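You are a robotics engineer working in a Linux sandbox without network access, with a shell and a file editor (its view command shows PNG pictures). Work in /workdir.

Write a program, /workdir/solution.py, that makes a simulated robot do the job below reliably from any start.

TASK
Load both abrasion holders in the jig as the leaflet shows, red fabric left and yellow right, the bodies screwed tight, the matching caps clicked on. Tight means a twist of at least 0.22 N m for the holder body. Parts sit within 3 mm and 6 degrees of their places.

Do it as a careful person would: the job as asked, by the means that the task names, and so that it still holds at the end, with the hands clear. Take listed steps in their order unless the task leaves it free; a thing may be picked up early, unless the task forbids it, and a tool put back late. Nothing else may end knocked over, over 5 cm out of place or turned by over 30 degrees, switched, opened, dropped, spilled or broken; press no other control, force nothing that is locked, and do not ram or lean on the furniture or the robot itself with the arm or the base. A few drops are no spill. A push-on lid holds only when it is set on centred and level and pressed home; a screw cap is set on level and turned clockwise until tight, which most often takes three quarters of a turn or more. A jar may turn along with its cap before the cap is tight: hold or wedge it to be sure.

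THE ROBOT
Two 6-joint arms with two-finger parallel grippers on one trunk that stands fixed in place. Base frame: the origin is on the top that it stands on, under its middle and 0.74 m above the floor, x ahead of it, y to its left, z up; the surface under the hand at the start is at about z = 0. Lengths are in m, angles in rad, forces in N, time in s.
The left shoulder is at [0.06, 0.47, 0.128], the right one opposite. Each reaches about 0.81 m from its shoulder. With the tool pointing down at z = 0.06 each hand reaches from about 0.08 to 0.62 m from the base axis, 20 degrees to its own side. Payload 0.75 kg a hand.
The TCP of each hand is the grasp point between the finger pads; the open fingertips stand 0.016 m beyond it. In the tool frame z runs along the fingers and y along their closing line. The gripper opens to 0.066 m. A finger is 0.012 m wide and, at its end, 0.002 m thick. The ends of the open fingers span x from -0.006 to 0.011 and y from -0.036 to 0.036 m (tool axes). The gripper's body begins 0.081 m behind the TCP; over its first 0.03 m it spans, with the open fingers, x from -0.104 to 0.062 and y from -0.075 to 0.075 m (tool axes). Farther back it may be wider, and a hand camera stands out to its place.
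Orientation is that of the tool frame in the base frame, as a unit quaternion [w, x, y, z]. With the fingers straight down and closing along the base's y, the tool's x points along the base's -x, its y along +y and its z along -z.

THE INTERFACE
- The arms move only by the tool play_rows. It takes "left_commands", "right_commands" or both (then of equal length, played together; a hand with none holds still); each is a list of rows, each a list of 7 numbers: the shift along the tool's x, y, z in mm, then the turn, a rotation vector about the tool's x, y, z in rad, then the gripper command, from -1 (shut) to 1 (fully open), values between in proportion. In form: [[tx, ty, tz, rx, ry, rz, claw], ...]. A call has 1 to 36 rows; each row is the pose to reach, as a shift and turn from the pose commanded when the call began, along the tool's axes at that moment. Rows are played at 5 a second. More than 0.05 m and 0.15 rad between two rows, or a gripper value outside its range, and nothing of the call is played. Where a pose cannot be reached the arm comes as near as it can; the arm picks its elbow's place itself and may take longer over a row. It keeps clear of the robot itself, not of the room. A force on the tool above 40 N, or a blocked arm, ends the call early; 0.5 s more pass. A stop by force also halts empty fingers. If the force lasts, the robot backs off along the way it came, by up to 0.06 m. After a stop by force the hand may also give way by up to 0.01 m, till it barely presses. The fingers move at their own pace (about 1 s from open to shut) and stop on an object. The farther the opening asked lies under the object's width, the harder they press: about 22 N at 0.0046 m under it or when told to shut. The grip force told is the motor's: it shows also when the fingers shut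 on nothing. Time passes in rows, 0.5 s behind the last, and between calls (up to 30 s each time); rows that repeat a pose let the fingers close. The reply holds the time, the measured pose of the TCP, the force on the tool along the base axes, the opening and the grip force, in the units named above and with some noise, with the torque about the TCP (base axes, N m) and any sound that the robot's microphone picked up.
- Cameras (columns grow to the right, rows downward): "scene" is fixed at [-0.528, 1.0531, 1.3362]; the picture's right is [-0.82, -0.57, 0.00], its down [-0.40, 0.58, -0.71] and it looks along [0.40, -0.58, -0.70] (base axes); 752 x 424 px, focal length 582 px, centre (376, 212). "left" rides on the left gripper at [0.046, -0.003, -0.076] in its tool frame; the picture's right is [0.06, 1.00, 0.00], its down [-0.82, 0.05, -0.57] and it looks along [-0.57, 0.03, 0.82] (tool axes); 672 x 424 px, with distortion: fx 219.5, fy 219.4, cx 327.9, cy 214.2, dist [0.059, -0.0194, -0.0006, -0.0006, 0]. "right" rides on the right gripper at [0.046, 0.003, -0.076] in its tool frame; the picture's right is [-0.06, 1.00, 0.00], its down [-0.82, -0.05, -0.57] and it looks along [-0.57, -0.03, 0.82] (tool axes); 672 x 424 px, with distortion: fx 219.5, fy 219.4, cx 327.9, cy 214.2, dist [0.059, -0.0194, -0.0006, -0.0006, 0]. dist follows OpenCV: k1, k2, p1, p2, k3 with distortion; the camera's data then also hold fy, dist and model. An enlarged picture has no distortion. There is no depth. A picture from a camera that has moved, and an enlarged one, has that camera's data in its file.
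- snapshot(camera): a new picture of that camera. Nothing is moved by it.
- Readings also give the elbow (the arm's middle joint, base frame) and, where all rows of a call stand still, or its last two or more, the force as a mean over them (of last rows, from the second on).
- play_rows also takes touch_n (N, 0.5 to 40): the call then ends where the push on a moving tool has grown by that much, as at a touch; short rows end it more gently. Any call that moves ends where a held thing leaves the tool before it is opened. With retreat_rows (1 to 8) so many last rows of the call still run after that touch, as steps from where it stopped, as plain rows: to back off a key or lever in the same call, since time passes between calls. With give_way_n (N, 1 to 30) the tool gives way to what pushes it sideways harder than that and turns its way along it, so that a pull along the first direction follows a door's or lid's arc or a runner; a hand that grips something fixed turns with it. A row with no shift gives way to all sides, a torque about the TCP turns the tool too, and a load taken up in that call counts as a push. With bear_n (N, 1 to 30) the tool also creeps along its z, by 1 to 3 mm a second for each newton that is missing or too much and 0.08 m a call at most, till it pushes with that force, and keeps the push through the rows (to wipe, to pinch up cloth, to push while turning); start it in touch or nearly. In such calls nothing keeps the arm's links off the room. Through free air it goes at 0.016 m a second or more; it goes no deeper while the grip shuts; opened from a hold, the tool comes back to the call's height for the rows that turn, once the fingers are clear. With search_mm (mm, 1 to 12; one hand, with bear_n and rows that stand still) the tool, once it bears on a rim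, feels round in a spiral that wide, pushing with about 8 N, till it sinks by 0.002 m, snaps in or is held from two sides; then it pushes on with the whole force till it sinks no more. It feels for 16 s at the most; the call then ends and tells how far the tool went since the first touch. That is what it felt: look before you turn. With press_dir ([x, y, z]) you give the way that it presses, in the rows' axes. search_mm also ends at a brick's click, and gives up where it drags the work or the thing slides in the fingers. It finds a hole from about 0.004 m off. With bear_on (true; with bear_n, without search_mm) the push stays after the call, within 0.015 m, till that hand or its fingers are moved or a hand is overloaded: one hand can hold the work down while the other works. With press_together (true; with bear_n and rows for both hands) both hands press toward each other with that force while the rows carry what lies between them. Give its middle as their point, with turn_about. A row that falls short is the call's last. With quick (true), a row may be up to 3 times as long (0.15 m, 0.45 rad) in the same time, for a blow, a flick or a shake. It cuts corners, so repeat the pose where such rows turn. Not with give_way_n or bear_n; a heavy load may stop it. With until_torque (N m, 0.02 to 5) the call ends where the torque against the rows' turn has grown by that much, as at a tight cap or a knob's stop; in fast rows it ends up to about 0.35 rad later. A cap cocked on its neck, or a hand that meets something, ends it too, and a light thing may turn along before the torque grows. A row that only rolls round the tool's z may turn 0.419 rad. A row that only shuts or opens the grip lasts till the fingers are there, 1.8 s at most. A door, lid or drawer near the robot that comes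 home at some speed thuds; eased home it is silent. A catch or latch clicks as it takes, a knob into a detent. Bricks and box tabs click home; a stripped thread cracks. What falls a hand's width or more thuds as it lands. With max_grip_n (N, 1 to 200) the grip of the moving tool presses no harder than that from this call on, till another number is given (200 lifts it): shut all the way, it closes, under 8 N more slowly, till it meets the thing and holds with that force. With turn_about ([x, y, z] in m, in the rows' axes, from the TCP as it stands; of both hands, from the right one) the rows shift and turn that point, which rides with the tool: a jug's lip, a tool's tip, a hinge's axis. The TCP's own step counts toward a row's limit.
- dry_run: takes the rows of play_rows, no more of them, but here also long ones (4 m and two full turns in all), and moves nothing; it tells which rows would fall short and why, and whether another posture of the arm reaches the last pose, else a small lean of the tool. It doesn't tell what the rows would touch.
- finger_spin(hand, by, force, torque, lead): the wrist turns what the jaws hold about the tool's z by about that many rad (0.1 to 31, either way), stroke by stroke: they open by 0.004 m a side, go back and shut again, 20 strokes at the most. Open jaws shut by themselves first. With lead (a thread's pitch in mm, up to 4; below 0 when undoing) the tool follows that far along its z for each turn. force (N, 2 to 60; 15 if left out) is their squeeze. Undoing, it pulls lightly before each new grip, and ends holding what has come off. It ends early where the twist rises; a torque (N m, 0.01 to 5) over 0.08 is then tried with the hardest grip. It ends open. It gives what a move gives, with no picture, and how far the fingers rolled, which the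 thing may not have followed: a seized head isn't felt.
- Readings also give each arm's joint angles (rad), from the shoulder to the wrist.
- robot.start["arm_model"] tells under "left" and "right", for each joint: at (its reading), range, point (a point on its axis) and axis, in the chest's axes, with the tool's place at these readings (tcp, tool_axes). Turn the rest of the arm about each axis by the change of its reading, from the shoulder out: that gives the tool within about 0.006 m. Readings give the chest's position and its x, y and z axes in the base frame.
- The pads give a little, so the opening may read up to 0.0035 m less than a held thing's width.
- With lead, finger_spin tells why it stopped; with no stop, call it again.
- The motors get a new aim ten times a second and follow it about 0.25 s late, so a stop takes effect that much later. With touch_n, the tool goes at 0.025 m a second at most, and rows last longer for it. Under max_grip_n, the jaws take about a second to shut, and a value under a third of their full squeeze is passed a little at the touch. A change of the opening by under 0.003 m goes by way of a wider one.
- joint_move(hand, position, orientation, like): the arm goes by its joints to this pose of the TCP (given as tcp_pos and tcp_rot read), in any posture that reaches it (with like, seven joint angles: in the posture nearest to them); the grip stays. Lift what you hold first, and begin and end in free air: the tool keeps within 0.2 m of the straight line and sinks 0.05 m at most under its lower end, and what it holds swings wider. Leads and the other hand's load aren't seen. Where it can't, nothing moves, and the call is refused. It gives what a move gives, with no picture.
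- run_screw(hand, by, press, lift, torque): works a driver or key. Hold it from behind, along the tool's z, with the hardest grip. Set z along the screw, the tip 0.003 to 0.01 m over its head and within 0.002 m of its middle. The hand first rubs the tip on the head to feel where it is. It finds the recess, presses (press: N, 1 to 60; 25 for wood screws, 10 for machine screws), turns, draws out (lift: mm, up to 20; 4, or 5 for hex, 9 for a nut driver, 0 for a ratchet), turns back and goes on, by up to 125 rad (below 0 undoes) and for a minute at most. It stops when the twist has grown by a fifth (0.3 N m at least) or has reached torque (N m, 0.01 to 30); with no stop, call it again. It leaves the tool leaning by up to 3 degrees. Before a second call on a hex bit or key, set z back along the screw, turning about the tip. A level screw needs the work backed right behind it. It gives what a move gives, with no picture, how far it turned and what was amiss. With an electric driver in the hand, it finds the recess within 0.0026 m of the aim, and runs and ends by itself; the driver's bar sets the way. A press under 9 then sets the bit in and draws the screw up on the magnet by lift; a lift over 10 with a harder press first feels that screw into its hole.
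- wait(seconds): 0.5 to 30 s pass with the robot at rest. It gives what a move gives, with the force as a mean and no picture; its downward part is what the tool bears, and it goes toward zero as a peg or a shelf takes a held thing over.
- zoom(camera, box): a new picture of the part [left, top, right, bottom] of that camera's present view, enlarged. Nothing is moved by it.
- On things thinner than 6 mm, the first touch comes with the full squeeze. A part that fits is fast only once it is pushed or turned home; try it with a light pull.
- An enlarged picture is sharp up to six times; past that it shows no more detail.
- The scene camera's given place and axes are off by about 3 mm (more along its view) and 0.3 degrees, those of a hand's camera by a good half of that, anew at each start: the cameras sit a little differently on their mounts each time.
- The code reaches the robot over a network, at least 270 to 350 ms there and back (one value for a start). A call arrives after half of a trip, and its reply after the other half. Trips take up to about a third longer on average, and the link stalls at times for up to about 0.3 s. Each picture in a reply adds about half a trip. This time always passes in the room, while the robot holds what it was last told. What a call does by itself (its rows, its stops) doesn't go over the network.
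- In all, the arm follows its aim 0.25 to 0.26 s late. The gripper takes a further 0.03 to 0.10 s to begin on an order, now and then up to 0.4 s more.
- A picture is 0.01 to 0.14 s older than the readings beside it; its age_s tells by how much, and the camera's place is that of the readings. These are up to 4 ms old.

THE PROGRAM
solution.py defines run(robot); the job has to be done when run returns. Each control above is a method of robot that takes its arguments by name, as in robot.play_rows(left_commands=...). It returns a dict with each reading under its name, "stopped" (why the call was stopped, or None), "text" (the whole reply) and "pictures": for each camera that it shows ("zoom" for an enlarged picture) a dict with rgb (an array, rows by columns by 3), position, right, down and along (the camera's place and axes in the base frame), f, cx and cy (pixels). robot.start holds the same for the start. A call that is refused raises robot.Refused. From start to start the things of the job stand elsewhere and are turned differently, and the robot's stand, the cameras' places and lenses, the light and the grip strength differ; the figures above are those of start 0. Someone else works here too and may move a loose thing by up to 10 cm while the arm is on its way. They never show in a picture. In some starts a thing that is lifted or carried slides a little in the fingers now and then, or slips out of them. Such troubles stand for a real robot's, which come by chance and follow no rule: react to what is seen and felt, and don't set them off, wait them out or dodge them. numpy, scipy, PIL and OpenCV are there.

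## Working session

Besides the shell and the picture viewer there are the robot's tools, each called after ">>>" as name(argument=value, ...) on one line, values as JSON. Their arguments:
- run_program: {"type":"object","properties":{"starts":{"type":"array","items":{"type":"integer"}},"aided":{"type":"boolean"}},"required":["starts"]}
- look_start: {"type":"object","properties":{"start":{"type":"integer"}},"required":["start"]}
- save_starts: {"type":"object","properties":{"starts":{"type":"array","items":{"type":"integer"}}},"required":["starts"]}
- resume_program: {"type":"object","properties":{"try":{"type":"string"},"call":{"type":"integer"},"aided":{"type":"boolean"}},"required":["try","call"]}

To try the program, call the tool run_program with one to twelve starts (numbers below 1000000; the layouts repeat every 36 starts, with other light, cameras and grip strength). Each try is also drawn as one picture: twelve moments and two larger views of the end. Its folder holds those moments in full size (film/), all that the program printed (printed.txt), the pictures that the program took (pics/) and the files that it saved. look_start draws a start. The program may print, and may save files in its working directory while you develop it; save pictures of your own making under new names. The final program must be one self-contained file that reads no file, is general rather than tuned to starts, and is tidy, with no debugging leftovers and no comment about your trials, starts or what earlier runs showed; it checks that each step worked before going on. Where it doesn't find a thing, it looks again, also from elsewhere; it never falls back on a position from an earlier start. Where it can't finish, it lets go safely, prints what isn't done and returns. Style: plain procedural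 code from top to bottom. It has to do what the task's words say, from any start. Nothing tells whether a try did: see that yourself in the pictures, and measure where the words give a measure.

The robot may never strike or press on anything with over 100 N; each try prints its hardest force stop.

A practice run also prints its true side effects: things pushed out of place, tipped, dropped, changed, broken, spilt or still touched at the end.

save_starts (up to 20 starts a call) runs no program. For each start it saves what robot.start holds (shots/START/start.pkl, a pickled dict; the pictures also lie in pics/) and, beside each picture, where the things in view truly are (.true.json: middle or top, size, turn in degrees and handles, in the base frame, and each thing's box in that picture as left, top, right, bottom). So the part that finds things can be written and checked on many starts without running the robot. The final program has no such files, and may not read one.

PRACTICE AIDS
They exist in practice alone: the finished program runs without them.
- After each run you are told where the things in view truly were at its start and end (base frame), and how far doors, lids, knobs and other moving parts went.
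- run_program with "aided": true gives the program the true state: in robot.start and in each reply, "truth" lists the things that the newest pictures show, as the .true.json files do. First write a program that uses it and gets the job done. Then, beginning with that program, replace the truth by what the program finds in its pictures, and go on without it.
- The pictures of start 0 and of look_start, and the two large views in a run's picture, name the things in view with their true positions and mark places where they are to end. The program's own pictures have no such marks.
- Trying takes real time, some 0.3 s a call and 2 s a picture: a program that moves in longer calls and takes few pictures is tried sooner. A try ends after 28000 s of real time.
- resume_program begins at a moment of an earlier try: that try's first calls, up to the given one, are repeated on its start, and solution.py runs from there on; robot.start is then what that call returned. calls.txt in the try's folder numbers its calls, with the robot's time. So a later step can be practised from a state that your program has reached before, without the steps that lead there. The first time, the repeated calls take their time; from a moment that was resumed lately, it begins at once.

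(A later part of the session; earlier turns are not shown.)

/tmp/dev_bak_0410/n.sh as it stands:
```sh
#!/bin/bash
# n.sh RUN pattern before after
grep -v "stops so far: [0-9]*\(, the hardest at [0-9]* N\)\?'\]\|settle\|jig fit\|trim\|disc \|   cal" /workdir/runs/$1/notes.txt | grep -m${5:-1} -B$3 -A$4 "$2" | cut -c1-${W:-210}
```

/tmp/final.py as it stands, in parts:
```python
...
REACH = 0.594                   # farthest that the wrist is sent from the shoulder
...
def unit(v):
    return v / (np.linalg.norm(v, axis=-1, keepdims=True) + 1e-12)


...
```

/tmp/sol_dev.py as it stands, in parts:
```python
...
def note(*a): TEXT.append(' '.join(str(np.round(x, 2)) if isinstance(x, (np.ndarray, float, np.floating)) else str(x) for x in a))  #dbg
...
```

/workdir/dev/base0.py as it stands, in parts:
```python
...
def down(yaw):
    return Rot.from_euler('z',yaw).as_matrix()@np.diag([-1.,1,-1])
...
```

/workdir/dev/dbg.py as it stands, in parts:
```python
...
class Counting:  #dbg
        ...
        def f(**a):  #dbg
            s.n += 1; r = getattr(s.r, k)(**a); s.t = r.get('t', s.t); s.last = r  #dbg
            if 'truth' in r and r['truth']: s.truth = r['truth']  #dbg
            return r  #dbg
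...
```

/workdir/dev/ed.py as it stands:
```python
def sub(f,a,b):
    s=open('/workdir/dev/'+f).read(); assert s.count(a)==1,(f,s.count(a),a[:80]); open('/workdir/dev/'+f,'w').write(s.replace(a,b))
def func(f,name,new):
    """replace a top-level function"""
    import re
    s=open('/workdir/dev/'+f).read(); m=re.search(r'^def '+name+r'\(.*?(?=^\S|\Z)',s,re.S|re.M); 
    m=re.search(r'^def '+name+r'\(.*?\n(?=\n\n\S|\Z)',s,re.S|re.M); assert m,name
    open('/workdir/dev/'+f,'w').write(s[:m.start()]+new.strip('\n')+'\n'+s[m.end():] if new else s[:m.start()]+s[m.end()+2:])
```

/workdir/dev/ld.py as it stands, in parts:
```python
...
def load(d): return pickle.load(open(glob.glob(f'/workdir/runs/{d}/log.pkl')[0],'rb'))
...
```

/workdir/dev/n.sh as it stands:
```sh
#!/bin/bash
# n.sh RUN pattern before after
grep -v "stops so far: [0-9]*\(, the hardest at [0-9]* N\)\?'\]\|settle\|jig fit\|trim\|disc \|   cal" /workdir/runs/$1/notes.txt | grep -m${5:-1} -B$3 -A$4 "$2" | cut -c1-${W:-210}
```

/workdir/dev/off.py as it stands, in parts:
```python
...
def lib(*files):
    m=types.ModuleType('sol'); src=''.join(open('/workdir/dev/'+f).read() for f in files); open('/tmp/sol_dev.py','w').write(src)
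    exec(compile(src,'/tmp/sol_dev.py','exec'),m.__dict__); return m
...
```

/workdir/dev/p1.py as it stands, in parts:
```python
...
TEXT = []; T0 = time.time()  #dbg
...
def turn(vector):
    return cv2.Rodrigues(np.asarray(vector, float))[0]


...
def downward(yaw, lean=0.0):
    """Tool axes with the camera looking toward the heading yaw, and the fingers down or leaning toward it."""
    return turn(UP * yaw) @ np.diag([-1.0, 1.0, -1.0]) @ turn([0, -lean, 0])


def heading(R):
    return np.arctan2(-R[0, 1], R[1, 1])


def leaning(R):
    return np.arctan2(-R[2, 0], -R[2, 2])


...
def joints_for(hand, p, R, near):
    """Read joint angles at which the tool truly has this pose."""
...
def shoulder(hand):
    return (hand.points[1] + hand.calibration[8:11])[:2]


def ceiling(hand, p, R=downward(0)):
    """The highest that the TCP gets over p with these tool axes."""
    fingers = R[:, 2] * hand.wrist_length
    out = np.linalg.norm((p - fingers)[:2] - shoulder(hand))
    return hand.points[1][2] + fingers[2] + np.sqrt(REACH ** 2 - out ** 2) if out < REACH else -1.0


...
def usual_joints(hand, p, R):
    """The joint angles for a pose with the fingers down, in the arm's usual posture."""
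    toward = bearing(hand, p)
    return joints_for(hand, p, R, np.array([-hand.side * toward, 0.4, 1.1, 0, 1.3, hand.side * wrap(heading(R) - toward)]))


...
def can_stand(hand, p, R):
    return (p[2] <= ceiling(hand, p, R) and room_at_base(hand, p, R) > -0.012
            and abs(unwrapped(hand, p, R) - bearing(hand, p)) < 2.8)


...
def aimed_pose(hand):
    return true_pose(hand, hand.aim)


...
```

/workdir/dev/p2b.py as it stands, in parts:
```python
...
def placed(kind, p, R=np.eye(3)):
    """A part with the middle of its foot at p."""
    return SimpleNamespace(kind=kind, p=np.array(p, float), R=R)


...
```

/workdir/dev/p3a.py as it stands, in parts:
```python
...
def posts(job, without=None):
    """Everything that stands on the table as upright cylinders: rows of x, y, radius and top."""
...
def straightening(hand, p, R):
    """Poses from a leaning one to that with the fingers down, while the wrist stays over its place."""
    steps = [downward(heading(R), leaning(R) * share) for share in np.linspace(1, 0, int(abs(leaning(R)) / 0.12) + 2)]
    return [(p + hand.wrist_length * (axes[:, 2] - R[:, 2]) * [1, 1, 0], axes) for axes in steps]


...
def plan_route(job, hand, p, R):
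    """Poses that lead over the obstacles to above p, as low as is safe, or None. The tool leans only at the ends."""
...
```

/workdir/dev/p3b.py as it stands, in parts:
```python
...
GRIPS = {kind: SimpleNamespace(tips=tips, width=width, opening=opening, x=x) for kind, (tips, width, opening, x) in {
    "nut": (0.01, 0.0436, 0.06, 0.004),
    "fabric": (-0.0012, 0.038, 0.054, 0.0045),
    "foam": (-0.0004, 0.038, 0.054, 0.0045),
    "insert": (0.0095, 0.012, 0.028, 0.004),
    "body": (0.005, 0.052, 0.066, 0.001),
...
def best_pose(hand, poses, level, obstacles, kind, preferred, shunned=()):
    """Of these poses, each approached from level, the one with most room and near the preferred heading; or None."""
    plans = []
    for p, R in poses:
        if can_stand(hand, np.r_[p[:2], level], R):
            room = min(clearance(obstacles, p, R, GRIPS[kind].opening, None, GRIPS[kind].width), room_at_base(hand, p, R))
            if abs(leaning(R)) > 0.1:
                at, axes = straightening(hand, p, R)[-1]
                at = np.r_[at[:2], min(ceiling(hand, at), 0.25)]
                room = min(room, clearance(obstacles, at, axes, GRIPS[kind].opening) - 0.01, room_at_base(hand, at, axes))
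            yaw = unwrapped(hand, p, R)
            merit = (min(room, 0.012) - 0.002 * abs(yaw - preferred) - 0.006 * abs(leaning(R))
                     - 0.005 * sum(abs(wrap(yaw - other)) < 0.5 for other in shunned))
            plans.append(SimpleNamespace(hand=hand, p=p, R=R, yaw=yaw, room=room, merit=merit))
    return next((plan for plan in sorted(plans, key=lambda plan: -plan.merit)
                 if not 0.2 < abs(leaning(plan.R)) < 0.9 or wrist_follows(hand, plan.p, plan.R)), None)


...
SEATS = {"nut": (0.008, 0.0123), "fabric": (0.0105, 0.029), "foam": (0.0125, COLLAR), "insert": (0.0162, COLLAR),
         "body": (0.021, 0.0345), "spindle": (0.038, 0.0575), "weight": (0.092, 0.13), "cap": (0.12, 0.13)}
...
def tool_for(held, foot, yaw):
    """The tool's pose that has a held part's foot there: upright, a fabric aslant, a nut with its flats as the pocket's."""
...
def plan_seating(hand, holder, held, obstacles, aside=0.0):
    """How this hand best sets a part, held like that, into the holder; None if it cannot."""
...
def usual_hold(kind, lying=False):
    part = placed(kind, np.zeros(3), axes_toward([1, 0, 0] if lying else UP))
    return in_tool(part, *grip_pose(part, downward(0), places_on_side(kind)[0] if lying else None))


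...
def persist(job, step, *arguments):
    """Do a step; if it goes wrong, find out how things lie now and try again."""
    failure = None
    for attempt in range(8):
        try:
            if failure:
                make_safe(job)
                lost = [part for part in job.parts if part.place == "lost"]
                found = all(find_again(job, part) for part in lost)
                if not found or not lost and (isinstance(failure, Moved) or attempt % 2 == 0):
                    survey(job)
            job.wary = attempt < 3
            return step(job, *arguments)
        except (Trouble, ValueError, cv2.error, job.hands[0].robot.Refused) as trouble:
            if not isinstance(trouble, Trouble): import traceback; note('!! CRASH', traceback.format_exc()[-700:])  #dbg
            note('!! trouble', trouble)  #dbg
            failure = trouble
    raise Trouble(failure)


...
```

```bash
cd /workdir/dev; W=200 ./n.sh 034_start218 'no free way' 25 8 1; cat p3a.py | head -190
```

```text
   seen 133 red fabric 0.83 [ 0.03  0.02 -0.11] [ 0.01 -0.02  1.  ]
   lower [ 0.68 -0.67  0.91]
   gripped red fabric 42.0 21.5 [-1.2  -0.66 -0.56]
   lower [0.51 0.24 1.84]
   gripped red fabric 36.9 22.2 [0.51 0.04 1.44]
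set in right red fabric 1 yaw -0.87 -0.01 t 291.9
   held 147 fabric 0.87 0.86 [-0.45  0.45 -0.11] 0.01
   held 153 fabric 0.88 0.9 [-0.45  0.45 -0.06] 0.01
   lined up 1 [-0.05  0.66  0.23]
   over the nut [0.29 0.28 3.74]
   felt -0.49 heard: thud
   truth [('red fabric disc', [-11.0, 54.0], [0.011, 0.013], 0)]
   colour 164 red fabric 1.0 {'red': 1.0, 'yellow': 0.0, 'glossy yellow': 0.0, 'pale': 0.0, 'black': 0.0}
== checkpoint 165 yellow fabric t 335.1
pick left yellow fabric [374.  10.  19.] yaw -1.57 -0.0 room 7.0 t 335.1
   discs [(0.99, 0.0, 1.0), (0.92, 0.66, 1.0)]
   seen 167 yellow fabric 1.0 [0.8  0.6  0.14] [0. 0. 1.]
   lower [-0.25  1.15  0.93]
   gripped yellow fabric 36.6 22.2 [-0.35  1.45 -0.45]
set in left yellow fabric -1 yaw -0.52 0.0 t 358.4
   held 178 fabric 0.95 0.92 [ 1.09 -0.73  0.36] -0.05
   held 182 fabric 0.96 1.0 [ 1.07 -0.72  0.43] -0.05
   lined up 1 [ 0.26  0.04 -1.27]
   over the nut [-0.08  0.2   5.85]
   tight route -15.0
!! trouble the left arm finds no free way
   tight route -15.0
!! trouble the left arm finds no free way
   tight route -15.0
   tight route -15.0
   tight route -15.0
   tight route -15.0
   tight route -15.0
!! trouble the left arm finds no free way


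# ---------------------------------------------------------------- keeping clear

CRUISE = 0.05                   # fingertips and loads cross the table at least this high, over any loose part
# Distances from the fingertips at which the gripper is cut into slices: fingers, body, wrist.
SLICES = np.array([0, 3, 6, 10, 15, 21, 28, 36, 46, 58, 72, 88, 110, 135, 170, 260]) / 1000


def posts(job, without=None):
    """Everything that stands on the table as upright cylinders: rows of x, y, radius and top."""
    rows = dark_posts(job)
    for y in np.linspace(-0.085, 0.085, 18):
        rows += [[*(job.jig[:2] + [x, y]), 0.01, 0.0123] for x in (-0.04, -0.017, 0.006, 0.03)]
    rows += [[*(job.jig[:2] + [0, y]), 0.014, 0.007] for y in (-0.106, 0.106)]
    if job.leaflet is not None:
        face = leaflet_points(job.leaflet, *np.meshgrid(np.linspace(-1, 1, 28), np.linspace(0, 1, 12)))
        rows += [[x + 0.007, y, 0.011, z + 0.012] for x, y, z in face.reshape(-1, 3)]
    for part in job.parts:
        if part.place != "hand" and part is not without:
            slant = np.hypot(*part.R[:2, 2])
            for r, up in tiers(part):
                for along in np.linspace(up, 0, 1 + int(up * slant / 0.005)):
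                    x, y, z = part.p + part.R[:, 2] * along
                    rows.append([x, y, r, z + r * slant])
    return np.array(rows)


def corners(part):
    return np.concatenate(part_shapes([part]))


def in_world(held, p, R):
    return placed(held.kind, p + R @ held.p, R @ held.R)


def clearance(obstacles, p, R, opening, held=None, shut=0.0):
    """Least distance of the gripper, and of what it holds, from the posts and the table.

    The fingers take up the room between the openings shut and opening.
    """
    low, high = SLICES[:-1, None], SLICES[1:, None]
    fingers, body = high < 0.09, high < 0.18
    back = np.where(fingers, np.minimum(0.002 + 0.45 * high, 0.04), np.where(body, 0.104, 0.05))
    front = np.where(fingers, np.minimum(0.011 + 0.3 * high, 0.04), np.where(body, 0.065, 0.05))
    outer = np.where(fingers, np.minimum(opening / 2 + 0.003 + 0.42 * high, 0.075), np.where(body, 0.075, 0.05))
    strips = (front + back) * np.linspace(0, 1, 5) - back
    x = np.stack([strips[:, :-1], strips[:, 1:]] * 2)
    behind = np.stack([low, low, high, high]) - TIP
    cos, sin = np.cos(leaning(R)), np.sin(leaning(R))
    along, level = x * cos + behind * sin, p[2] + (behind * cos - x * sin).min(0)
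    obstacles = obstacles[(np.abs(obstacles[:, :2] - p[:2]).max(1) < 0.3) | (obstacles[:, 3] > 0.5)]
    u, v = ((obstacles[:, :2] - p[:2]) @ downward(heading(R))[:2, :2]).T[..., None, None]
    aside = np.hypot(np.clip(u, along.min(0), along.max(0)) - u, np.clip(abs(v), fingers * shut / 2, outer) - abs(v))
    gap = min(np.maximum(aside - obstacles[:, 2, None, None], level - obstacles[:, 3, None, None]).min(), level[6:].min())
    if held is not None:
        load, r, length = in_world(held, p, R), radius(held.kind), height(held.kind)
        slant = np.hypot(*load.R[:2, 2])
        axis = load.p + load.R[:, 2] * np.linspace(0, length, 2 + int(length * slant / 0.01))[:, None]
        aside = np.linalg.norm(obstacles[:, None, :2] - axis[:, :2], axis=2) - obstacles[:, 2:3] - r - 0.005
        gap = min(gap, np.maximum(aside, axis[:, 2] - r * slant - obstacles[:, 3:]).min())
    return gap


def cruising_level(hand):
    return CRUISE + max(TIP, corners(hand.held)[:, 2].max() if hand.load else 0)


def straightening(hand, p, R):
    """Poses from a leaning one to that with the fingers down, while the wrist stays over its place."""
    steps = [downward(heading(R), leaning(R) * share) for share in np.linspace(1, 0, int(abs(leaning(R)) / 0.12) + 2)]
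    return [(p + hand.wrist_length * (axes[:, 2] - R[:, 2]) * [1, 1, 0], axes) for axes in steps]


def wrist_follows(hand, p, R):
    """Whether the wrist can lean the tool and lower it to p, without the hand lining up with the forearm."""
    way = [(np.r_[at[:2], min(max(p[2], 0.16), ceiling(hand, at, axes))], axes) for at, axes in straightening(hand, p, R)[::-1]]
    try:
        joints = [usual_joints(hand, *way[0])]
        for station in way[1:] + [((way[-1][0] + p) / 2, R), (p - UP * 0.004, R)]:
            joints.append(joints_for(hand, *station, joints[-1]))
    except Trouble:
        return False
    return all(0.3 < q[4] < 2.05 for q in joints)


def plan_route(job, hand, p, R):
    """Poses that lead over the obstacles to above p, as low as is safe, or None. The tool leans only at the ends."""
    start, axes = aimed_pose(hand)
    first, last = unwrapped(hand, start, axes), unwrapped(hand, p, R)
    obstacles, held = posts(job), hand.held if hand.load else None
    setting_out, arriving = straightening(hand, start, axes), straightening(hand, p, R)
    hubs = [np.array([x, y * hand.side, 0]) for x, y in ((0.27, 0.25), (0.2, 0.15), (0.33, 0.38), (0.2, 0.3), (0.3, 0.1))]
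    detours = [[(hub, first + (last - first) * share)] for share in (0.5, 0, 1) for hub in hubs]
    summit = np.r_[start[:2], np.clip(ceiling(hand, start, axes), start[2], 0.27)]
    at_start, best = min(clearance(obstacles, summit, axes, hand.opening, held), 0.006), (-0.015, None)
    for via in [[]] + detours:
        bends = [(setting_out[-1][0], first), *via, (arriving[-1][0], last)]
        crossing = [(a + (b - a) * s, u + (v - u) * s) for (a, u), (b, v) in zip(bends, bends[1:])
                    for s in np.linspace(0, 1, int(max(np.linalg.norm((b - a)[:2]) / 0.027, abs(v - u) / 0.125)) + 2)]
        if not all(can_stand(hand, at * [1, 1, 0], downward(u)) and abs(u - bearing(hand, at)) < 2.9 for at, u in crossing[1:]):
            continue
        stations = setting_out[:-1] + [(at, downward(u)) for at, u in crossing] + arriving[-2::-1]
        # The margin grows with the distance from either end; it may be given up only where it is wide.
        margins = np.array([min(at_start + 0.3 * np.linalg.norm((at - start)[:2]),
                                0.006 + 0.3 * np.linalg.norm((at - p)[:2]), 0.022) for at, _ in stations])
        for level in np.arange(max(min(start[2], p[2]), cruising_level(hand)), 0.28, 0.01):
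            route = [(np.r_[at[:2], min(level, ceiling(hand, at, axes) + 0.003)], axes) for at, axes in stations]
            gaps = np.array([clearance(obstacles, *station, hand.opening, held) for station in route])
            spare = (gaps - margins).min()
            if spare >= 0:
                return route
            if spare > best[0] + 0.001 and gaps.min() > min(at_start, 0) - 0.003:
                best = (spare, route)
    note('   tight route', best[0] * 1000)  #dbg
    return best[1]


def travel(job, hand, p, R, exact=True):
    """Rise, cross over the obstacles and come down to p."""
    make_way(job, hand)
    anchor(hand)
    route, hand.glimpses = plan_route(job, hand, p, R), []
    if route is None:
        raise Trouble(f"the {hand.name} arm finds no free way")
    poses = [aimed_pose(hand)]
    for i, (at, axes) in enumerate(route):
        # What is higher than the route at either end sinks to it, or rises from it, on a slope.
        high = max(poses[0][0][2] - 0.015 * i, p[2] - 0.015 * (len(route) - 1 - i))
        at = np.r_[at[:2], max(at[2], min(high, ceiling(hand, at, axes)))]
        poses += line(hand, *poses[-1], at, axes, 0.018 if i == 0 else 0.04)
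    poses += line(hand, *poses[-1], p + UP * 0.008 * (poses[-1][0][2] > p[2] + 0.008), R, 0.025)
    aims = aims_for(hand, poses[1:])
    maybe_drop(job, hand, aims)  #dbg
    if exact:
        settle(hand, p, R, 0.003, 3, lead=aims)
    else:
        drive(hand, aims + aims[-1:] * 2)


def park(job, hand):
    hand.trim, job.working = np.zeros(3), hand
    travel(job, hand, np.array([0.27, 0.42 * hand.side, 0.17]), downward(-0.3 * hand.side), exact=False)
    job.working = None


def make_way(job, hand):
    """Only one arm at a time is over the middle of the table."""
    if job.working is not None and job.working is not hand:
        park(job, job.working)
    job.working = hand


# ---------------------------------------------------------------- calibrating and searching

def find_jig(job):
    for x, y in ((0.27, 0.1), (0.2, 0.18), (0.33, 0.2)):
        for hand in job.hands:
            move(hand, np.array([x, y * hand.side, 0.22]), downward(0), 0.04)
            job.jig = spot_jig(look(hand))
            if job.jig is not None:
                job.working = hand
                return
            move(hand, np.array([0.27, 0.42 * hand.side, 0.2]), downward(0), 0.04)
    raise Trouble("the jig was not found")


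def calibrate(job, hand):
    """Look at the jig from several poses and fit the arm's calibration to what is seen."""
    make_way(job, hand)
    mounted, views = False, []
    for x, y, z, yaw in ((0, 0.09, 0.15, 0), (0, 0.07, 0.075, 0), (0, 0.05, 0.075, -1.4), (-0.02, 0.14, 0.12, -1.3),
                         (0, 0.12, 0.22, 0.3), (-0.06, 0.08, 0.12, -0.6), (0, 0.1, 0.12, 0.6), (0, 0.16, 0.18, -1.0)):
        p = job.jig + [x, y * hand.side, z]
        while p[2] > ceiling(hand, p) - 0.02:
            p[1] += 0.01 * hand.side
        move(hand, p, downward(yaw * hand.side), 0.04)
        view = look(hand)
        mounted = mounted or calibrate_mount(hand, view)
        view.p, view.R = camera_pose(hand, view.q)
        seen = fit_jig(view, job.jig, (8, 5, 3, 2), np.array([0.01] * 3 + [0.03] * 3)) if len(hand.views) > 1 else None
        seen = seen or rough_jig_fit(view, job.jig)
        views.append(view)
        if seen is not None:
            hand.views.append(seen)
            recalibrate(hand)
        if mounted and len(hand.views) >= 5:
            break
    if len(hand.views) < 3:
        raise Trouble(f"the {hand.name} camera does not make out the jig")
```

View /workdir/runs/034_start218/film.png

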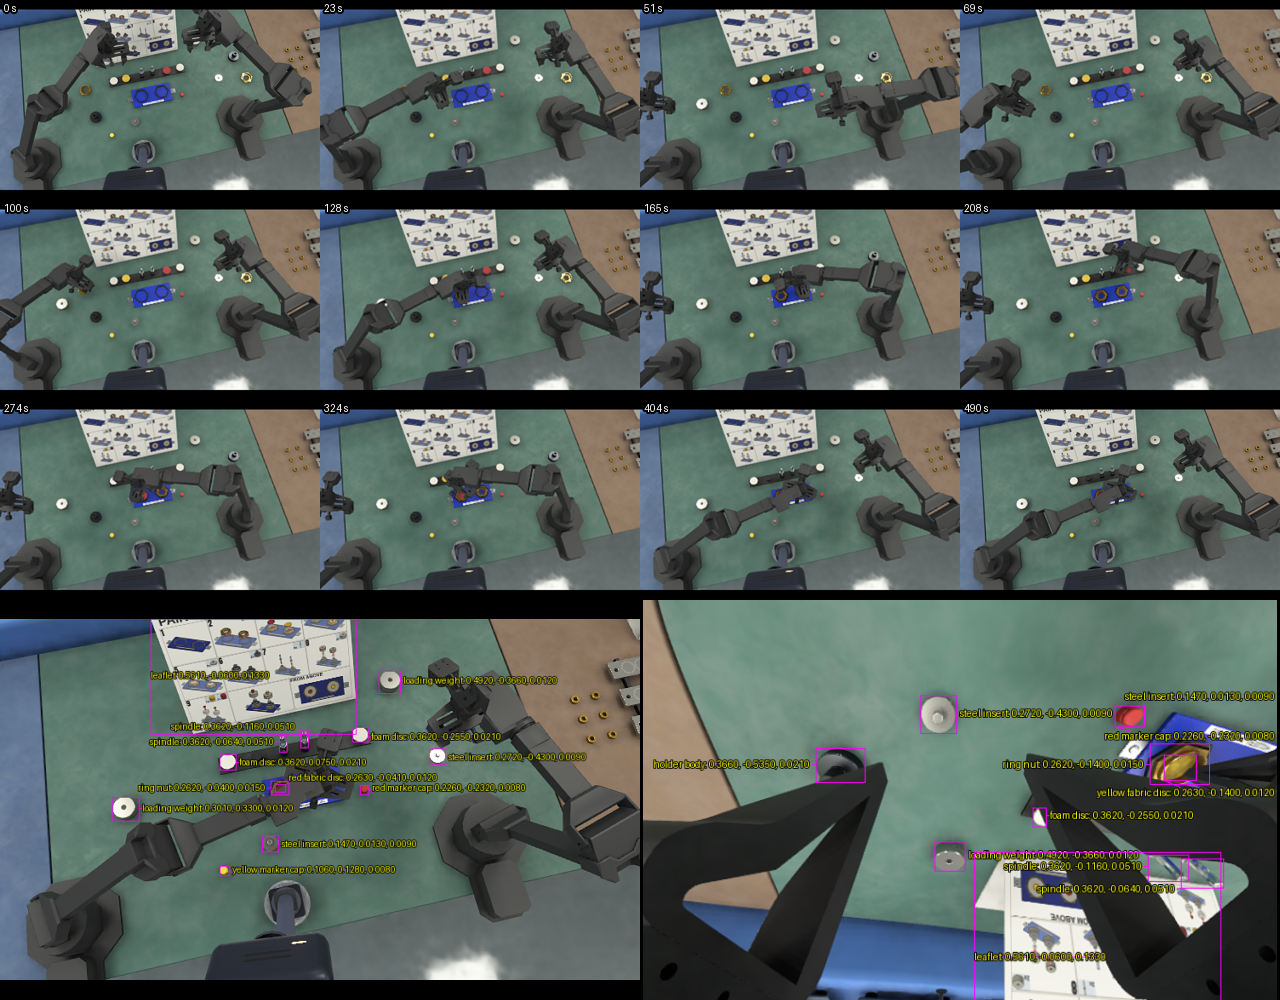

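```bash
cd /workdir/dev; cat off.py; sed -n 1,335p p1.py
```

```text
"""offline helpers"""
import os; os.environ['OMP_NUM_THREADS']='1'; os.environ['OPENBLAS_NUM_THREADS']='1'
import sys,glob,json
from ld import *
import types
def lib(*files):
    m=types.ModuleType('sol'); src=''.join(open('/workdir/dev/'+f).read() for f in files); open('/tmp/sol_dev.py','w').write(src)
    exec(compile(src,'/tmp/sol_dev.py','exec'),m.__dict__); return m
from types import SimpleNamespace as NS
def getview(e):
    import cv2
    v=NS(**e['view']); v.rgb=(v.rgb if v.rgb.ndim==3 else cv2.imdecode(v.rgb,1)).astype('f4'); v.index=-1; h=NS(**e['hand']); h.views=[]; return v,h
def truth(s):
    T={}
    for f in glob.glob(f'/workdir/shots/{s}/pics/*.true.json'):
        for t in json.load(open(f))['things']: T[(t['name'],tuple(t['centre']))]=t
    return list(T.values())
def overlay(S,v,parts,k=2,size=330,gamma=.6,others=()):
    import cv2
    im=(255*(v.rgb/255)**gamma).astype('u1'); im=cv2.resize(im,None,fx=k,fy=k,interpolation=cv2.INTER_CUBIC)
    for part,col in zip(parts,[(255,0,0),(0,255,255),(255,0,255),(0,0,255)]*5):
        P,_=S.part_edges(part,v.p,others); U=S.project(v,part.p+P@part.R.T)*k
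        for q in U: cv2.circle(im,(int(q[0]),int(q[1])),1,col,-1)
    x,y=(S.project(v,parts[0].p+parts[0].R[:,2]*S.height(parts[0].kind)/2)*k).astype(int)
    if size is None: return im
    x=int(np.clip(x,size,im.shape[1]-size)); y=int(np.clip(y,size,max(size,im.shape[0]-size)))
    return im[y-size:y+size,x-size:x+size]
"""Load two abrasion holders in the jig, in the order of the leaflet.

Each arm first calibrates its joint offsets by looking at the jig. All parts are then found,
gripped, measured in the fingers, set in and checked with the hand cameras.
Lengths are in metres; poses are true poses of the TCP unless they are called "read".
"""
from types import SimpleNamespace

import cv2
import numpy as np
from scipy.spatial.transform import Rotation
import pickle, time  #dbg
np.set_printoptions(suppress=True, linewidth=250)  #dbg
LOG = []  #dbg
TEXT = []; T0 = time.time()  #dbg
def note(*a): TEXT.append(' '.join(str(np.round(x, 2)) if isinstance(x, (np.ndarray, float, np.floating)) else str(x) for x in a))  #dbg
def dump(robot, full=True): full and pickle.dump(dict(log=LOG, start={k: v for k, v in robot.start.items() if k != "pictures"}), open("log.pkl", "wb")); open('notes.txt', 'w').write('\n'.join(TEXT) + '\n')  #dbg

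UP = np.array([0.0, 0.0, 1.0])
JOINTS = [0, 1, 3, 4, 5, 6]     # the joints of the arm model that move
TIP = 0.0154                    # fingertips beyond the TCP
TIP_CORNERS = np.array([[-0.0015, 0, TIP], [0.0105, 0, TIP]])
OPEN = 0.066                    # widest opening
REACH = 0.594                   # farthest that the wrist is sent from the shoulder
# Calibration: joint offsets, shoulder and elbow flex, shift of the base, turn of the camera mount,
# shift of the camera mount. These are the spreads expected of them.
CALIBRATION_SPREAD = np.array([0.06, 0.02, 0.02, 0.08, 0.05, 0.05, 0.02, 0.01, 0.03, 0.03, 0.002,
                               0.003, 0.003, 0.003, 0.0005, 0.0005, 0.0005])
# Joint offsets from which a pose is approached, so that friction always holds the joints back alike.
RUN_UP = np.array([0.008, -0.02, -0.035, 0.02, 0.045, 0.06])


class Trouble(Exception):
    """A step did not work."""


class Moved(Trouble):
    """Things no longer lie where they were seen."""


# ---------------------------------------------------------------- kinematics

def turn(vector):
    return cv2.Rodrigues(np.asarray(vector, float))[0]


def turn_vector(matrix):
    return Rotation.from_matrix(matrix).as_rotvec()


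def unit(v):
    return v / (np.linalg.norm(v, axis=-1, keepdims=True) + 1e-12)


def wrap(angle, period=2 * np.pi):
    return (angle + period / 2) % period - period / 2


def downward(yaw, lean=0.0):
    """Tool axes with the camera looking toward the heading yaw, and the fingers down or leaning toward it."""
    return turn(UP * yaw) @ np.diag([-1.0, 1.0, -1.0]) @ turn([0, -lean, 0])


def heading(R):
    return np.arctan2(-R[0, 1], R[1, 1])


def leaning(R):
    return np.arctan2(-R[2, 0], -R[2, 2])


def forward(hand, q):
    """Pose of the TCP, Jacobian and joint places for joint angles q."""
    R, t = np.eye(3), np.zeros(3)
    axes, points = np.zeros((6, 3)), np.zeros((6, 3))
    for i in range(6):
        axes[i], points[i] = R @ hand.axes[i], R @ hand.points[i] + t
        R = R @ turn(hand.axes[i] * (q[i] - hand.zero[i]))
        t = points[i] - R @ hand.points[i]
    p = R @ hand.tcp + t
    return p, R @ hand.tool, np.vstack([np.cross(axes, p - points).T, axes.T]), points


def inverse(hand, p, R, q):
    for _ in range(40):
        at, axes, jacobian, _ = forward(hand, q)
        error = np.r_[p - at, turn_vector(R @ axes.T)]
        if np.abs(error).max() < 1e-5:
            return q
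        step = np.linalg.solve(jacobian.T @ jacobian + 1e-6 * np.eye(6), jacobian.T @ error)
        q = q + step * min(1.0, 0.3 / np.abs(step).max())
    raise Trouble("a pose is out of reach")


def levers(hand, q):
    """How far the wrist stands out from the shoulder and from the elbow."""
    points = forward(hand, q)[3]
    return np.linalg.norm((points[4] - points[1])[:2]), np.linalg.norm((points[4] - points[2])[:2])


def joint_errors(hand, q):
    shoulder, elbow = levers(hand, q)
    errors = hand.calibration[:6].copy()
    errors[1:3] += hand.calibration[6:8] * [shoulder - 0.45, elbow - 0.28]
    return errors


def true_pose(hand, q):
    p, R = forward(hand, q + joint_errors(hand, q))[:2]
    return p + hand.calibration[8:11] + hand.trim, R


def joints_for(hand, p, R, near):
    """Read joint angles at which the tool truly has this pose."""
    q = inverse(hand, p - hand.calibration[8:11] - hand.trim, R, near)
    q = q - joint_errors(hand, q)
    if (q < hand.ranges[:, 0]).any() or (q > hand.ranges[:, 1]).any():
        raise Trouble("a pose is beyond a joint's range")
    return q


def shoulder(hand):
    return (hand.points[1] + hand.calibration[8:11])[:2]


def ceiling(hand, p, R=downward(0)):
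    """The highest that the TCP gets over p with these tool axes."""
    fingers = R[:, 2] * hand.wrist_length
    out = np.linalg.norm((p - fingers)[:2] - shoulder(hand))
    return hand.points[1][2] + fingers[2] + np.sqrt(REACH ** 2 - out ** 2) if out < REACH else -1.0


def bearing(hand, p):
    x, y = p[:2] - shoulder(hand)
    return np.arctan2(y, x)


def unwrapped(hand, p, R):
    """The heading of a pose, counted as the wrist's last joint has to turn for it."""
    return bearing(hand, p) + wrap(heading(R) - bearing(hand, p))


def usual_joints(hand, p, R):
    """The joint angles for a pose with the fingers down, in the arm's usual posture."""
    toward = bearing(hand, p)
    return joints_for(hand, p, R, np.array([-hand.side * toward, 0.4, 1.1, 0, 1.3, hand.side * wrap(heading(R) - toward)]))


def room_at_base(hand, p, R):
    """How much nearer the gripper may come to its own arm's base. It needs more room when it is turned aside."""
    aside = abs(wrap(heading(R) - bearing(hand, p)))
    return np.linalg.norm((p - 0.035 * R[:, 2])[:2] - shoulder(hand)) - 0.14 - 0.04 * min(aside, 1)


def can_stand(hand, p, R):
    return (p[2] <= ceiling(hand, p, R) and room_at_base(hand, p, R) > -0.012
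            and abs(unwrapped(hand, p, R) - bearing(hand, p)) < 2.8)


# ---------------------------------------------------------------- moving

def new_hand(robot, name):
    model = robot.start["arm_model"][name]
    chest = np.array(robot.start["chest position"])
    hand = SimpleNamespace(
        robot=robot, name=name, side=1 if name == "left" else -1,
        zero=np.array(model["at"])[JOINTS], axes=unit(np.array(model["axis"])[JOINTS]),
        ranges=np.array(model["range"])[JOINTS],
        points=np.array(model["point"])[JOINTS] + chest, tcp=np.array(model["tcp"]) + chest,
        tool=Rotation.from_matrix(np.array(model["tool_axes"]).T).as_matrix(),
        calibration=np.zeros(len(CALIBRATION_SPREAD)), trim=np.zeros(3), views=[],
        lag=np.zeros(6), lifting=False, adrift=True, opening=OPEN, heard="",
        load=None, held=None, gripped=None, glimpses=[])
    hand.wrist_length = np.linalg.norm(hand.tcp - hand.points[4])
    take_reading(hand, robot.start)
    hand.command = hand.q.copy()
    hand.aim = hand.q.copy()
    seen = robot.start["pictures"][name]
    p, R = forward(hand, hand.q)[:2]
    hand.mount = R.T @ (seen["position"] - p)
    hand.mount_axes = R.T @ picture_axes(seen)
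    hand.mount_shift = np.zeros(3)
    hand.lens = lens(seen)
    return hand


def lens(picture):
    return dict(focus=np.array([picture["f"], picture.get("fy", picture["f"])]), size=picture["rgb"].shape[1::-1],
                centre=np.array([picture["cx"], picture["cy"]]), dist=picture.get("dist", np.zeros(5)))


def picture_axes(picture):
    return Rotation.from_matrix(np.array([picture["right"], picture["down"], picture["along"]]).T).as_matrix()


def joints_read(hand, p, R, coarse):
    """Joint angles refined by the tool's pose, which is read more finely, unless that leaves them in doubt."""
    try:
        fine = inverse(hand, p, R, coarse)
    except Trouble:
        return coarse
    return fine if np.abs(fine - coarse).max() < 0.1 else coarse


def take_reading(hand, reply):
    w, x, y, z = reply[hand.name + "_tcp_rot"]
    hand.q = joints_read(hand, np.array(reply[hand.name + "_tcp_pos"]), Rotation.from_quat([x, y, z, w]).as_matrix(),
                         np.array(reply[hand.name + "_joint angles"])[JOINTS])
    hand.width = reply[hand.name + "_grip_width"]
    hand.torque = reply[hand.name + "_torque"][2]
    hand.heard += "".join(line for line in reply.get("text", "").splitlines() if line.startswith("heard"))
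    hand.reply = reply  #dbg


def pose(hand):
    return true_pose(hand, hand.q)


def rows_for(hand, commands):
    p0, R0 = forward(hand, hand.command)[:2]
    claw = float(np.clip(2 * hand.opening / OPEN - 1, -1, 1))
    poses = [forward(hand, q)[:2] for q in commands]
    return [[*(R0.T @ (p - p0) * 1000).tolist(), *turn_vector(R0.T @ R).tolist(), claw] for p, R in poses]


def play(hand, commands, **options):
    """Play joint commands as rows. Returns why the call was stopped, or None."""
    for first in range(0, len(commands), 36):
        part = commands[first:first + 36]
        reply = hand.robot.play_rows(**{hand.name + "_commands": rows_for(hand, part)}, **options)
        take_reading(hand, reply)
        hand.command = part[-1]
        LOG.append(dict(kind='move', h=hand.name, cmd=part[-1], aim=hand.aim, q=hand.q, pose=pose(hand), r={k: v for k, v in reply.items() if k.startswith(hand.name) or k == 't'}, n=len(part)))  #dbg
        extra = [l for l in reply['text'].split('\n') if not l.startswith(('t:', 'left_', 'right_', 'left joints', 'right joints', 'chest', 'truth', 'stops so far'))]  #dbg
        if extra: note('   reply', len(LOG), reply['t'], extra)  #dbg
        if reply["stopped"] or "out of reach" in reply["text"]:
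            hand.command, hand.aim, hand.lifting, hand.adrift = hand.q.copy(), hand.q.copy(), False, True
            return reply["stopped"] or "out of reach"
    return None


def anchor(hand):
    """Rows count from the commanded pose, which is known only roughly after a stop: set it anew, in free air."""
    if hand.adrift:
        p, R = forward(hand, hand.command)[:2]
        x, y, z, w = Rotation.from_matrix(R).as_quat().tolist()
        reply = hand.robot.joint_move(hand=hand.name, position=p.tolist(), orientation=[w, x, y, z],
                                      like=np.insert(hand.command, 2, 0).tolist())
        before = hand.q  #dbg
        take_reading(hand, reply)
        note('   anchor', reply['t'], (hand.q - before) * 1000, (hand.q - hand.command) * 1000, [l for l in reply['text'].split('\n') if not l.startswith(('t:', 'left', 'right', 'chest', 'truth'))])  #dbg
        hand.adrift = False


def drive(hand, aims):
    """Take the joints through aims, which nothing should stop."""
    stopped = play(hand, commands_for(hand, aims))
    if stopped:
        raise Trouble(f"the {hand.name} arm was stopped ({stopped})")


def commands_for(hand, aims):
    """Commands that take the joints through aims despite their friction, in rows of allowed length."""
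    commands, last = [], hand.command
    for aim in aims:
        if abs(aim[1] - hand.aim[1]) > 0.002:
            hand.lifting = aim[1] < hand.aim[1]
        hand.aim = aim
        command = aim - hand.lag
        if hand.lifting:
            command[1] -= 0.008 + 0.065 * levers(hand, aim)[0]
        (p0, R0), (p1, R1) = forward(hand, last)[:2], forward(hand, command)[:2]
        steps = int(max(np.linalg.norm(p1 - p0) / 0.047, np.linalg.norm(turn_vector(R0.T @ R1)) / 0.146)) + 1
        commands += [last + (command - last) * (i + 1) / steps for i in range(steps)]
        last = command
    return commands


def line(hand, p0, R0, p1, R1, step):
    """Poses along a straight move, without its beginning."""
    roll = unwrapped(hand, p1, R1) - unwrapped(hand, p0, R0)
    rest = turn_vector(R1 @ R0.T @ turn(-UP * roll))
    count = int(max(np.linalg.norm(p1 - p0) / step, (abs(roll) + np.linalg.norm(rest)) / 0.135)) + 1
    return [(p0 + (p1 - p0) * s, turn(rest * s) @ turn(UP * roll * s) @ R0) for s in np.arange(1, count + 1) / count]


def aims_for(hand, poses):
    aims = [hand.aim]
    for p, R in poses:
        aims.append(joints_for(hand, p, R, aims[-1]))
    return aims[1:]


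def aimed_pose(hand):
    return true_pose(hand, hand.aim)


def move(hand, p, R, step=0.03):
    """Move the tool in a straight line."""
    aims = aims_for(hand, line(hand, *aimed_pose(hand), p, R, step))
    drive(hand, aims + aims[-1:] * 2)


def settle(hand, p, R, across, tries=5, point=np.zeros(3), lead=None):
    """Approach a pose from above again and again, learning the joints' lag, until this point of the tool is in place.

    The aims in lead are passed through first.
    """
    aims = aims_for(hand, line(hand, *aimed_pose(hand), p + UP * 0.008, R, 0.012)) if lead is None else lead
    goal = joints_for(hand, p, R, aims[-1])
    for attempt in range(tries):
        drive(hand, aims + [goal + RUN_UP * share for share in (1, 1, 0.65, 0.35, 0.12, 0, 0)])
        aims = []
        at, axes = pose(hand)
        error, twist = at + axes @ point - p - R @ point, turn_vector(axes @ R.T)
        note('   settle', attempt, error * 1000, (hand.q - goal) * 1000, hand.lag * 1000)  #dbg
        miss, limit = np.linalg.norm(error), across * (1 + 0.25 * attempt)
        if miss > 0.03:
            hand.command, hand.aim, hand.lag, hand.adrift = hand.q.copy(), hand.q.copy(), np.zeros(6), True
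            raise Trouble(f"the {hand.name} arm fell short")
        done = (np.linalg.norm(error[:2]) < limit and abs(error[2]) < limit + 0.0006
                and np.linalg.norm(twist[:2]) < 0.008 + 10 * limit and abs(twist[2]) < 0.008 + 10 * limit)
        if done and across < 0.002:
            return
        hand.lag = np.clip(hand.lag + (hand.q - goal) * (0.9 if miss > 0.005 else 0.5 if attempt < 2 else 0.35), -0.04, 0.04)
        if done:
            return
    if miss > 0.004 + 2 * across:
        raise Trouble(f"the {hand.name} arm does not come to rest where it is sent")


def set_opening(hand, opening):
    hand.opening = opening
    if play(hand, [hand.command] * 2):
        raise Trouble(f"the {hand.name} hand was stopped")
```

```bash
cd /workdir/runs/034_start218; ls; tail -32 calls.txt | cut -c1-260
```

```text
calls.txt
ck103.pkl
ck165.pkl
ck44.pkl
ck71.pkl
film
film.png
log.pkl
notes.txt
pics
printed.txt
solution.py
175 366.4 s play_rows
176 366.8 s snapshot
177 367.3 s zoom
178 369.1 s play_rows
179 369.5 s zoom
180 372.4 s play_rows
181 374.9 s play_rows
182 375.2 s snapshot
183 375.8 s zoom
184 378.5 s play_rows
185 380.9 s play_rows
186 383.3 s play_rows
187 384.8 s play_rows
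188 386.3 s play_rows
189 391.9 s play_rows
190 393.3 s play_rows
191 394.8 s play_rows
192 400.9 s play_rows
193 402.1 s play_rows
194 403.6 s play_rows
195 422.7 s play_rows
196 424.1 s play_rows
197 430.4 s play_rows
198 431.8 s play_rows
199 454.8 s play_rows
200 456.4 s play_rows
201 462.9 s play_rows
202 464.3 s play_rows
203 481.5 s play_rows
204 482.9 s play_rows
205 488.7 s play_rows
206 490.2 s play_rows
```

```bash
cd /workdir/dev; cat > t30.py <<'E'
from off import *
import pickle
S=lib('p1.py','dbg.py','p2a.py','p2b.py','p2c.py','p2d.py','p3a.py','p3b.py')
job=pickle.load(open('/workdir/runs/034_start218/ck165.pkl','rb'))
L=pickle.load(open('/workdir/runs/034_start218/log.pkl','rb'))['log']
mv=[e for e in L if e.get('kind')=='move']
for e in mv[-24:]:
    p,R=e['pose']; print(e['r']['t'],e['h'],(p*1000).round(1),round(S.heading(R),2),round(S.leaning(R),2),e['q'].round(2))
h=job.hands[0]; e=mv[-1]; h.aim=e['aim']; h.q=e['q']; h.command=e['cmd']; h.load=None; h.opening=0.054
start,axes=S.aimed_pose(h)
print('start',start,S.heading(axes),S.leaning(axes),'ceiling',S.ceiling(h,start,axes))
for at,a in S.straightening(h,start,axes): print(at.round(4),round(S.leaning(a),2),S.ceiling(h,at,a),S.can_stand(h,at*[1,1,0],a), np.linalg.norm((at-a[:,2]*h.wrist_length)[:2]-S.shoulder(h)))
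print(job.jig, h.wrist_length, h.points[1])
E
python t30.py
```

```text
374.9 left [ 272.5 -143.3   46.2] -0.52 0.4 [ 1.37  1.02  0.57 -0.35  1.25  0.89]
378.5 left [ 270.7 -144.    42.4] -0.52 0.41 [ 1.37  1.01  0.6  -0.35  1.23  0.91]
380.9 left [ 272.7 -143.4   39.1] -0.53 0.4 [ 1.37  1.03  0.57 -0.35  1.25  0.89]
383.3 left [ 272.3 -143.7   42.5] -0.52 0.4 [ 1.37  1.03  0.57 -0.35  1.25  0.9 ]
384.8 left [ 272.4 -142.6   35.8] -0.53 0.4 [ 1.37  1.03  0.58 -0.36  1.24  0.89]
386.3 left [ 273.  -142.2   43. ] -0.53 0.39 [ 1.37  1.03  0.56 -0.35  1.26  0.88]
391.9 left [ 272.8 -142.9   43.2] -0.53 0.4 [ 1.37  1.03  0.56 -0.35  1.26  0.88]
393.3 left [ 273.  -142.9   46.3] -0.53 0.4 [ 1.37  1.03  0.55 -0.35  1.27  0.88]
394.8 left [ 273.1 -143.    46.4] -0.53 0.4 [ 1.37  1.03  0.55 -0.35  1.28  0.88]
400.9 left [ 273.4 -143.2   46.3] -0.52 0.39 [ 1.37  1.03  0.54 -0.35  1.28  0.88]
402.1 left [ 273.4 -143.2   46.2] -0.52 0.39 [ 1.37  1.03  0.54 -0.35  1.28  0.88]
403.6 left [ 273.5 -143.2   46.1] -0.52 0.39 [ 1.37  1.03  0.54 -0.35  1.28  0.88]
422.7 left [ 271.5 -142.5   37.6] -0.53 0.39 [ 1.37  1.04  0.56 -0.35  1.26  0.89]
424.1 left [ 271.6 -142.4   37.5] -0.53 0.39 [ 1.37  1.04  0.56 -0.36  1.26  0.89]
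430.4 left [ 272.2 -141.8   37.4] -0.53 0.39 [ 1.37  1.03  0.57 -0.36  1.26  0.89]
431.8 left [ 272.3 -141.8   37.4] -0.53 0.39 [ 1.37  1.03  0.57 -0.36  1.26  0.89]
454.8 left [ 272.9 -141.7   38.4] -0.53 0.39 [ 1.37  1.03  0.57 -0.35  1.26  0.89]
456.4 left [ 273.  -141.7   38.5] -0.53 0.39 [ 1.37  1.03  0.57 -0.35  1.26  0.88]
462.9 left [ 273.  -141.8   38.7] -0.53 0.39 [ 1.37  1.03  0.57 -0.35  1.26  0.88]
464.3 left [ 273.1 -141.8   38.8] -0.53 0.39 [ 1.37  1.03  0.57 -0.35  1.26  0.88]
481.5 left [ 273.4 -141.7   39.2] -0.53 0.4 [ 1.37  1.03  0.58 -0.36  1.25  0.89]
482.9 left [ 273.4 -141.7   39.2] -0.53 0.4 [ 1.37  1.03  0.58 -0.36  1.25  0.89]
488.7 left [ 273.4 -141.8   39.4] -0.53 0.4 [ 1.37  1.03  0.58 -0.36  1.25  0.89]
490.2 left [ 273.4 -141.8   39.4] -0.53 0.4 [ 1.37  1.03  0.58 -0.36  1.25  0.89]
start [ 0.27201459 -0.14439879  0.05015577] -0.523598639104088 0.39980945070582913 ceiling 0.03773657088981201
[ 0.272  -0.1444  0.0502] 0.4 0.03773657087986364 True 0.5865619112842011
[ 0.2558 -0.135   0.0502] 0.3 0.030897379647853093 True 0.5865619112842011
[ 0.239  -0.1254  0.0502] 0.2 0.025962887114761954 True 0.5865619112842011
[ 0.2219 -0.1155  0.0502] 0.1 0.022982350175109148 True 0.5865619112842011
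[ 0.2047 -0.1055  0.0502] -0.0 0.0219855210258353 True 0.5865619112842011
[ 0.274 -0.095  0.   ] 0.19972213197339947 [0.0601 0.47   0.128 ]
```

```bash
cd /workdir/dev; mkdir -p old5; cp p1.py p2?.py p3?.py old5/; ls ../runs/*/ck*.pkl | sed 's/\/ck.*//' | sort | uniq -c | wc -l; nproc; cat > t31.py <<'E'
"""dead-end fuzz: can the hand get to, and away from, each seating pose?"""
from off import *
import pickle,copy,sys,multiprocessing as mp
files=sys.argv[1]
S=lib(*[files+f if f!='dbg.py' else f for f in ('p1.py','dbg.py','p2a.py','p2b.py','p2c.py','p2d.py','p3a.py','p3b.py')])
def put(h,p,R):
    q=S.usual_joints(h,*[(np.r_[a[:2],min(p[2],S.ceiling(h,a,b))],b) for a,b in S.straightening(h,p,R)[-1:]][0])
    h.aim=h.q=h.command=S.joints_for(h,p,R,q)
def one(f):
    out=[];n=0
    try: job=pickle.load(open(f,'rb'))
    except Exception as e: return 0,[]
    holder=min(job.holders,key=lambda h:len(h.parts)); name=holder.names[len(holder.parts)]; kind=name.split()[-1]
    c=[p for p in job.parts if p.name==name and p.place!='jig']
    if not c: return 0,[]
    part=max(c,key=lambda p:p.p[1]*holder.side); part.place='hand'
    for h in job.hands:
        hold=S.usual_hold(kind); h.load=None; h.trim=np.zeros(3)
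        try: plan=S.plan_seating(h,holder,hold,S.posts(job))
        except Exception as e: out.append((f,'plan',repr(e)[:60])); continue
        if not plan: continue
        for d in (0,-0.07,0.07):
            n+=1
            about=S.turn([0,d,0]); piv=S.UP*S.TIP
            held=S.placed(kind,piv+about@(hold.p-piv),about@hold.R)
            p,R=S.tool_for(held,np.r_[holder.axis,S.SEATS[kind][1]+0.016],plan.yaw)
            tag=(f.split('runs/')[1],h.name,name,d,round(plan.yaw,2),round(S.ceiling(h,p,R)-p[2],3))
            try: put(h,p,R)
            except S.Trouble as e: out.append(tag+(str(e),)); continue
            h.opening=S.GRIPS[kind].opening; S.TEXT.clear()
            r=S.plan_route(job,h,np.array([0.27,0.42*h.side,0.17]),S.downward(-0.3*h.side))
            if r is None or S.TEXT and float(S.TEXT[-1].split()[-1])<-5: out.append(tag+('out',S.TEXT[-1:]))
    return n,out
fs=sorted(glob.glob('/workdir/runs/03[34]_*/ck*.pkl')+glob.glob('/workdir/runs/028_*/ck*.pkl'))
with mp.Pool(6) as P: res=P.map(one,fs,chunksize=4)
print(len(fs),sum(n for n,_ in res))
for _,o in res:
    for l in o: print(l)
E
time timeout 560 python t31.py old5/ | tail -40
```

```text
137
2
365 1707
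('028_start109/ck91.pkl', 'right', 'red fabric', -0.07, np.float64(0.17), np.float64(-0.013), 'out', ['   tight route -15.0'])
('028_start110/ck139.pkl', 'left', 'yellow fabric', -0.07, np.float64(-0.52), np.float64(-0.034), 'out', ['   tight route -15.0'])
('033_start182/ck153.pkl', 'left', 'yellow fabric', -0.07, np.float64(-0.52), np.float64(-0.037), 'out', ['   tight route -15.0'])
('033_start182/ck603.pkl', 'left', 'red cap', 0.07, np.float64(1.05), np.float64(-0.023), 'out', ['   tight route -7.6'])
('033_start190/ck89.pkl', 'right', 'red fabric', -0.07, np.float64(0.17), np.float64(-0.012), 'out', ['   tight route -12.92'])
('034_start218/ck165.pkl', 'left', 'yellow fabric', -0.07, np.float64(-0.52), np.float64(-0.045), 'out', ['   tight route -15.0'])
('034_start226/ck86.pkl', 'right', 'red fabric', -0.07, np.float64(0.17), np.float64(-0.015), 'out', ['   tight route -15.0'])
('034_start229/ck97.pkl', 'right', 'red fabric', -0.07, np.float64(0.0), np.float64(-0.018), 'out', ['   tight route -15.0'])
real	0m55.535s
user	1m43.433s
sys	0m0.300s
```

```bash
cd /workdir/dev; cat > /tmp/e.py <<'E'
from ed import *
func('p3a.py','straightening','''def straightening(hand, p, R):
    """Poses from a leaning one to that with the fingers down. The wrist stays over its place, or draws in from far out."""
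    out = (p - hand.wrist_length * R[:, 2])[:2] - shoulder(hand)
    inward = -np.r_[unit(out), 0] * np.clip(np.linalg.norm(out) - (REACH - 0.04), 0, 0.1 * abs(leaning(R)))
    shares = np.linspace(0, 1, int(abs(leaning(R)) / 0.12) + 2)
    steps = [downward(heading(R), leaning(R) * (1 - share)) for share in shares]
    return [(p + hand.wrist_length * (axes[:, 2] - R[:, 2]) * [1, 1, 0] + inward * share, axes)
            for share, axes in zip(shares, steps)]
''')
sub('p3b.py','''            merit = (min(room, 0.012) - 0.002 * abs(yaw - preferred) - 0.006 * abs(leaning(R))
''','''            stretched = max(level + 0.06 - ceiling(hand, p, R), 0) * (abs(leaning(R)) > 0.1)
            merit = (min(room, 0.012) - 0.002 * abs(yaw - preferred) - 0.006 * abs(leaning(R)) - 0.05 * stretched
''')
sub('p3b.py','''            note('!! trouble', trouble)  #dbg
''','''            note('!! trouble', trouble)  #dbg
            print("Trying again:", trouble)
''')
E
PYTHONPATH=.:$PYTHONPATH python /tmp/e.py; time timeout 560 python t31.py ./ | tail -40
```

```text
365 1707
('033_start182/ck603.pkl', 'left', 'red cap', 0.07, np.float64(1.05), np.float64(-0.023), 'out', ['   tight route -7.84'])
real	0m35.863s
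user	1m9.643s
sys	0m0.251s
```

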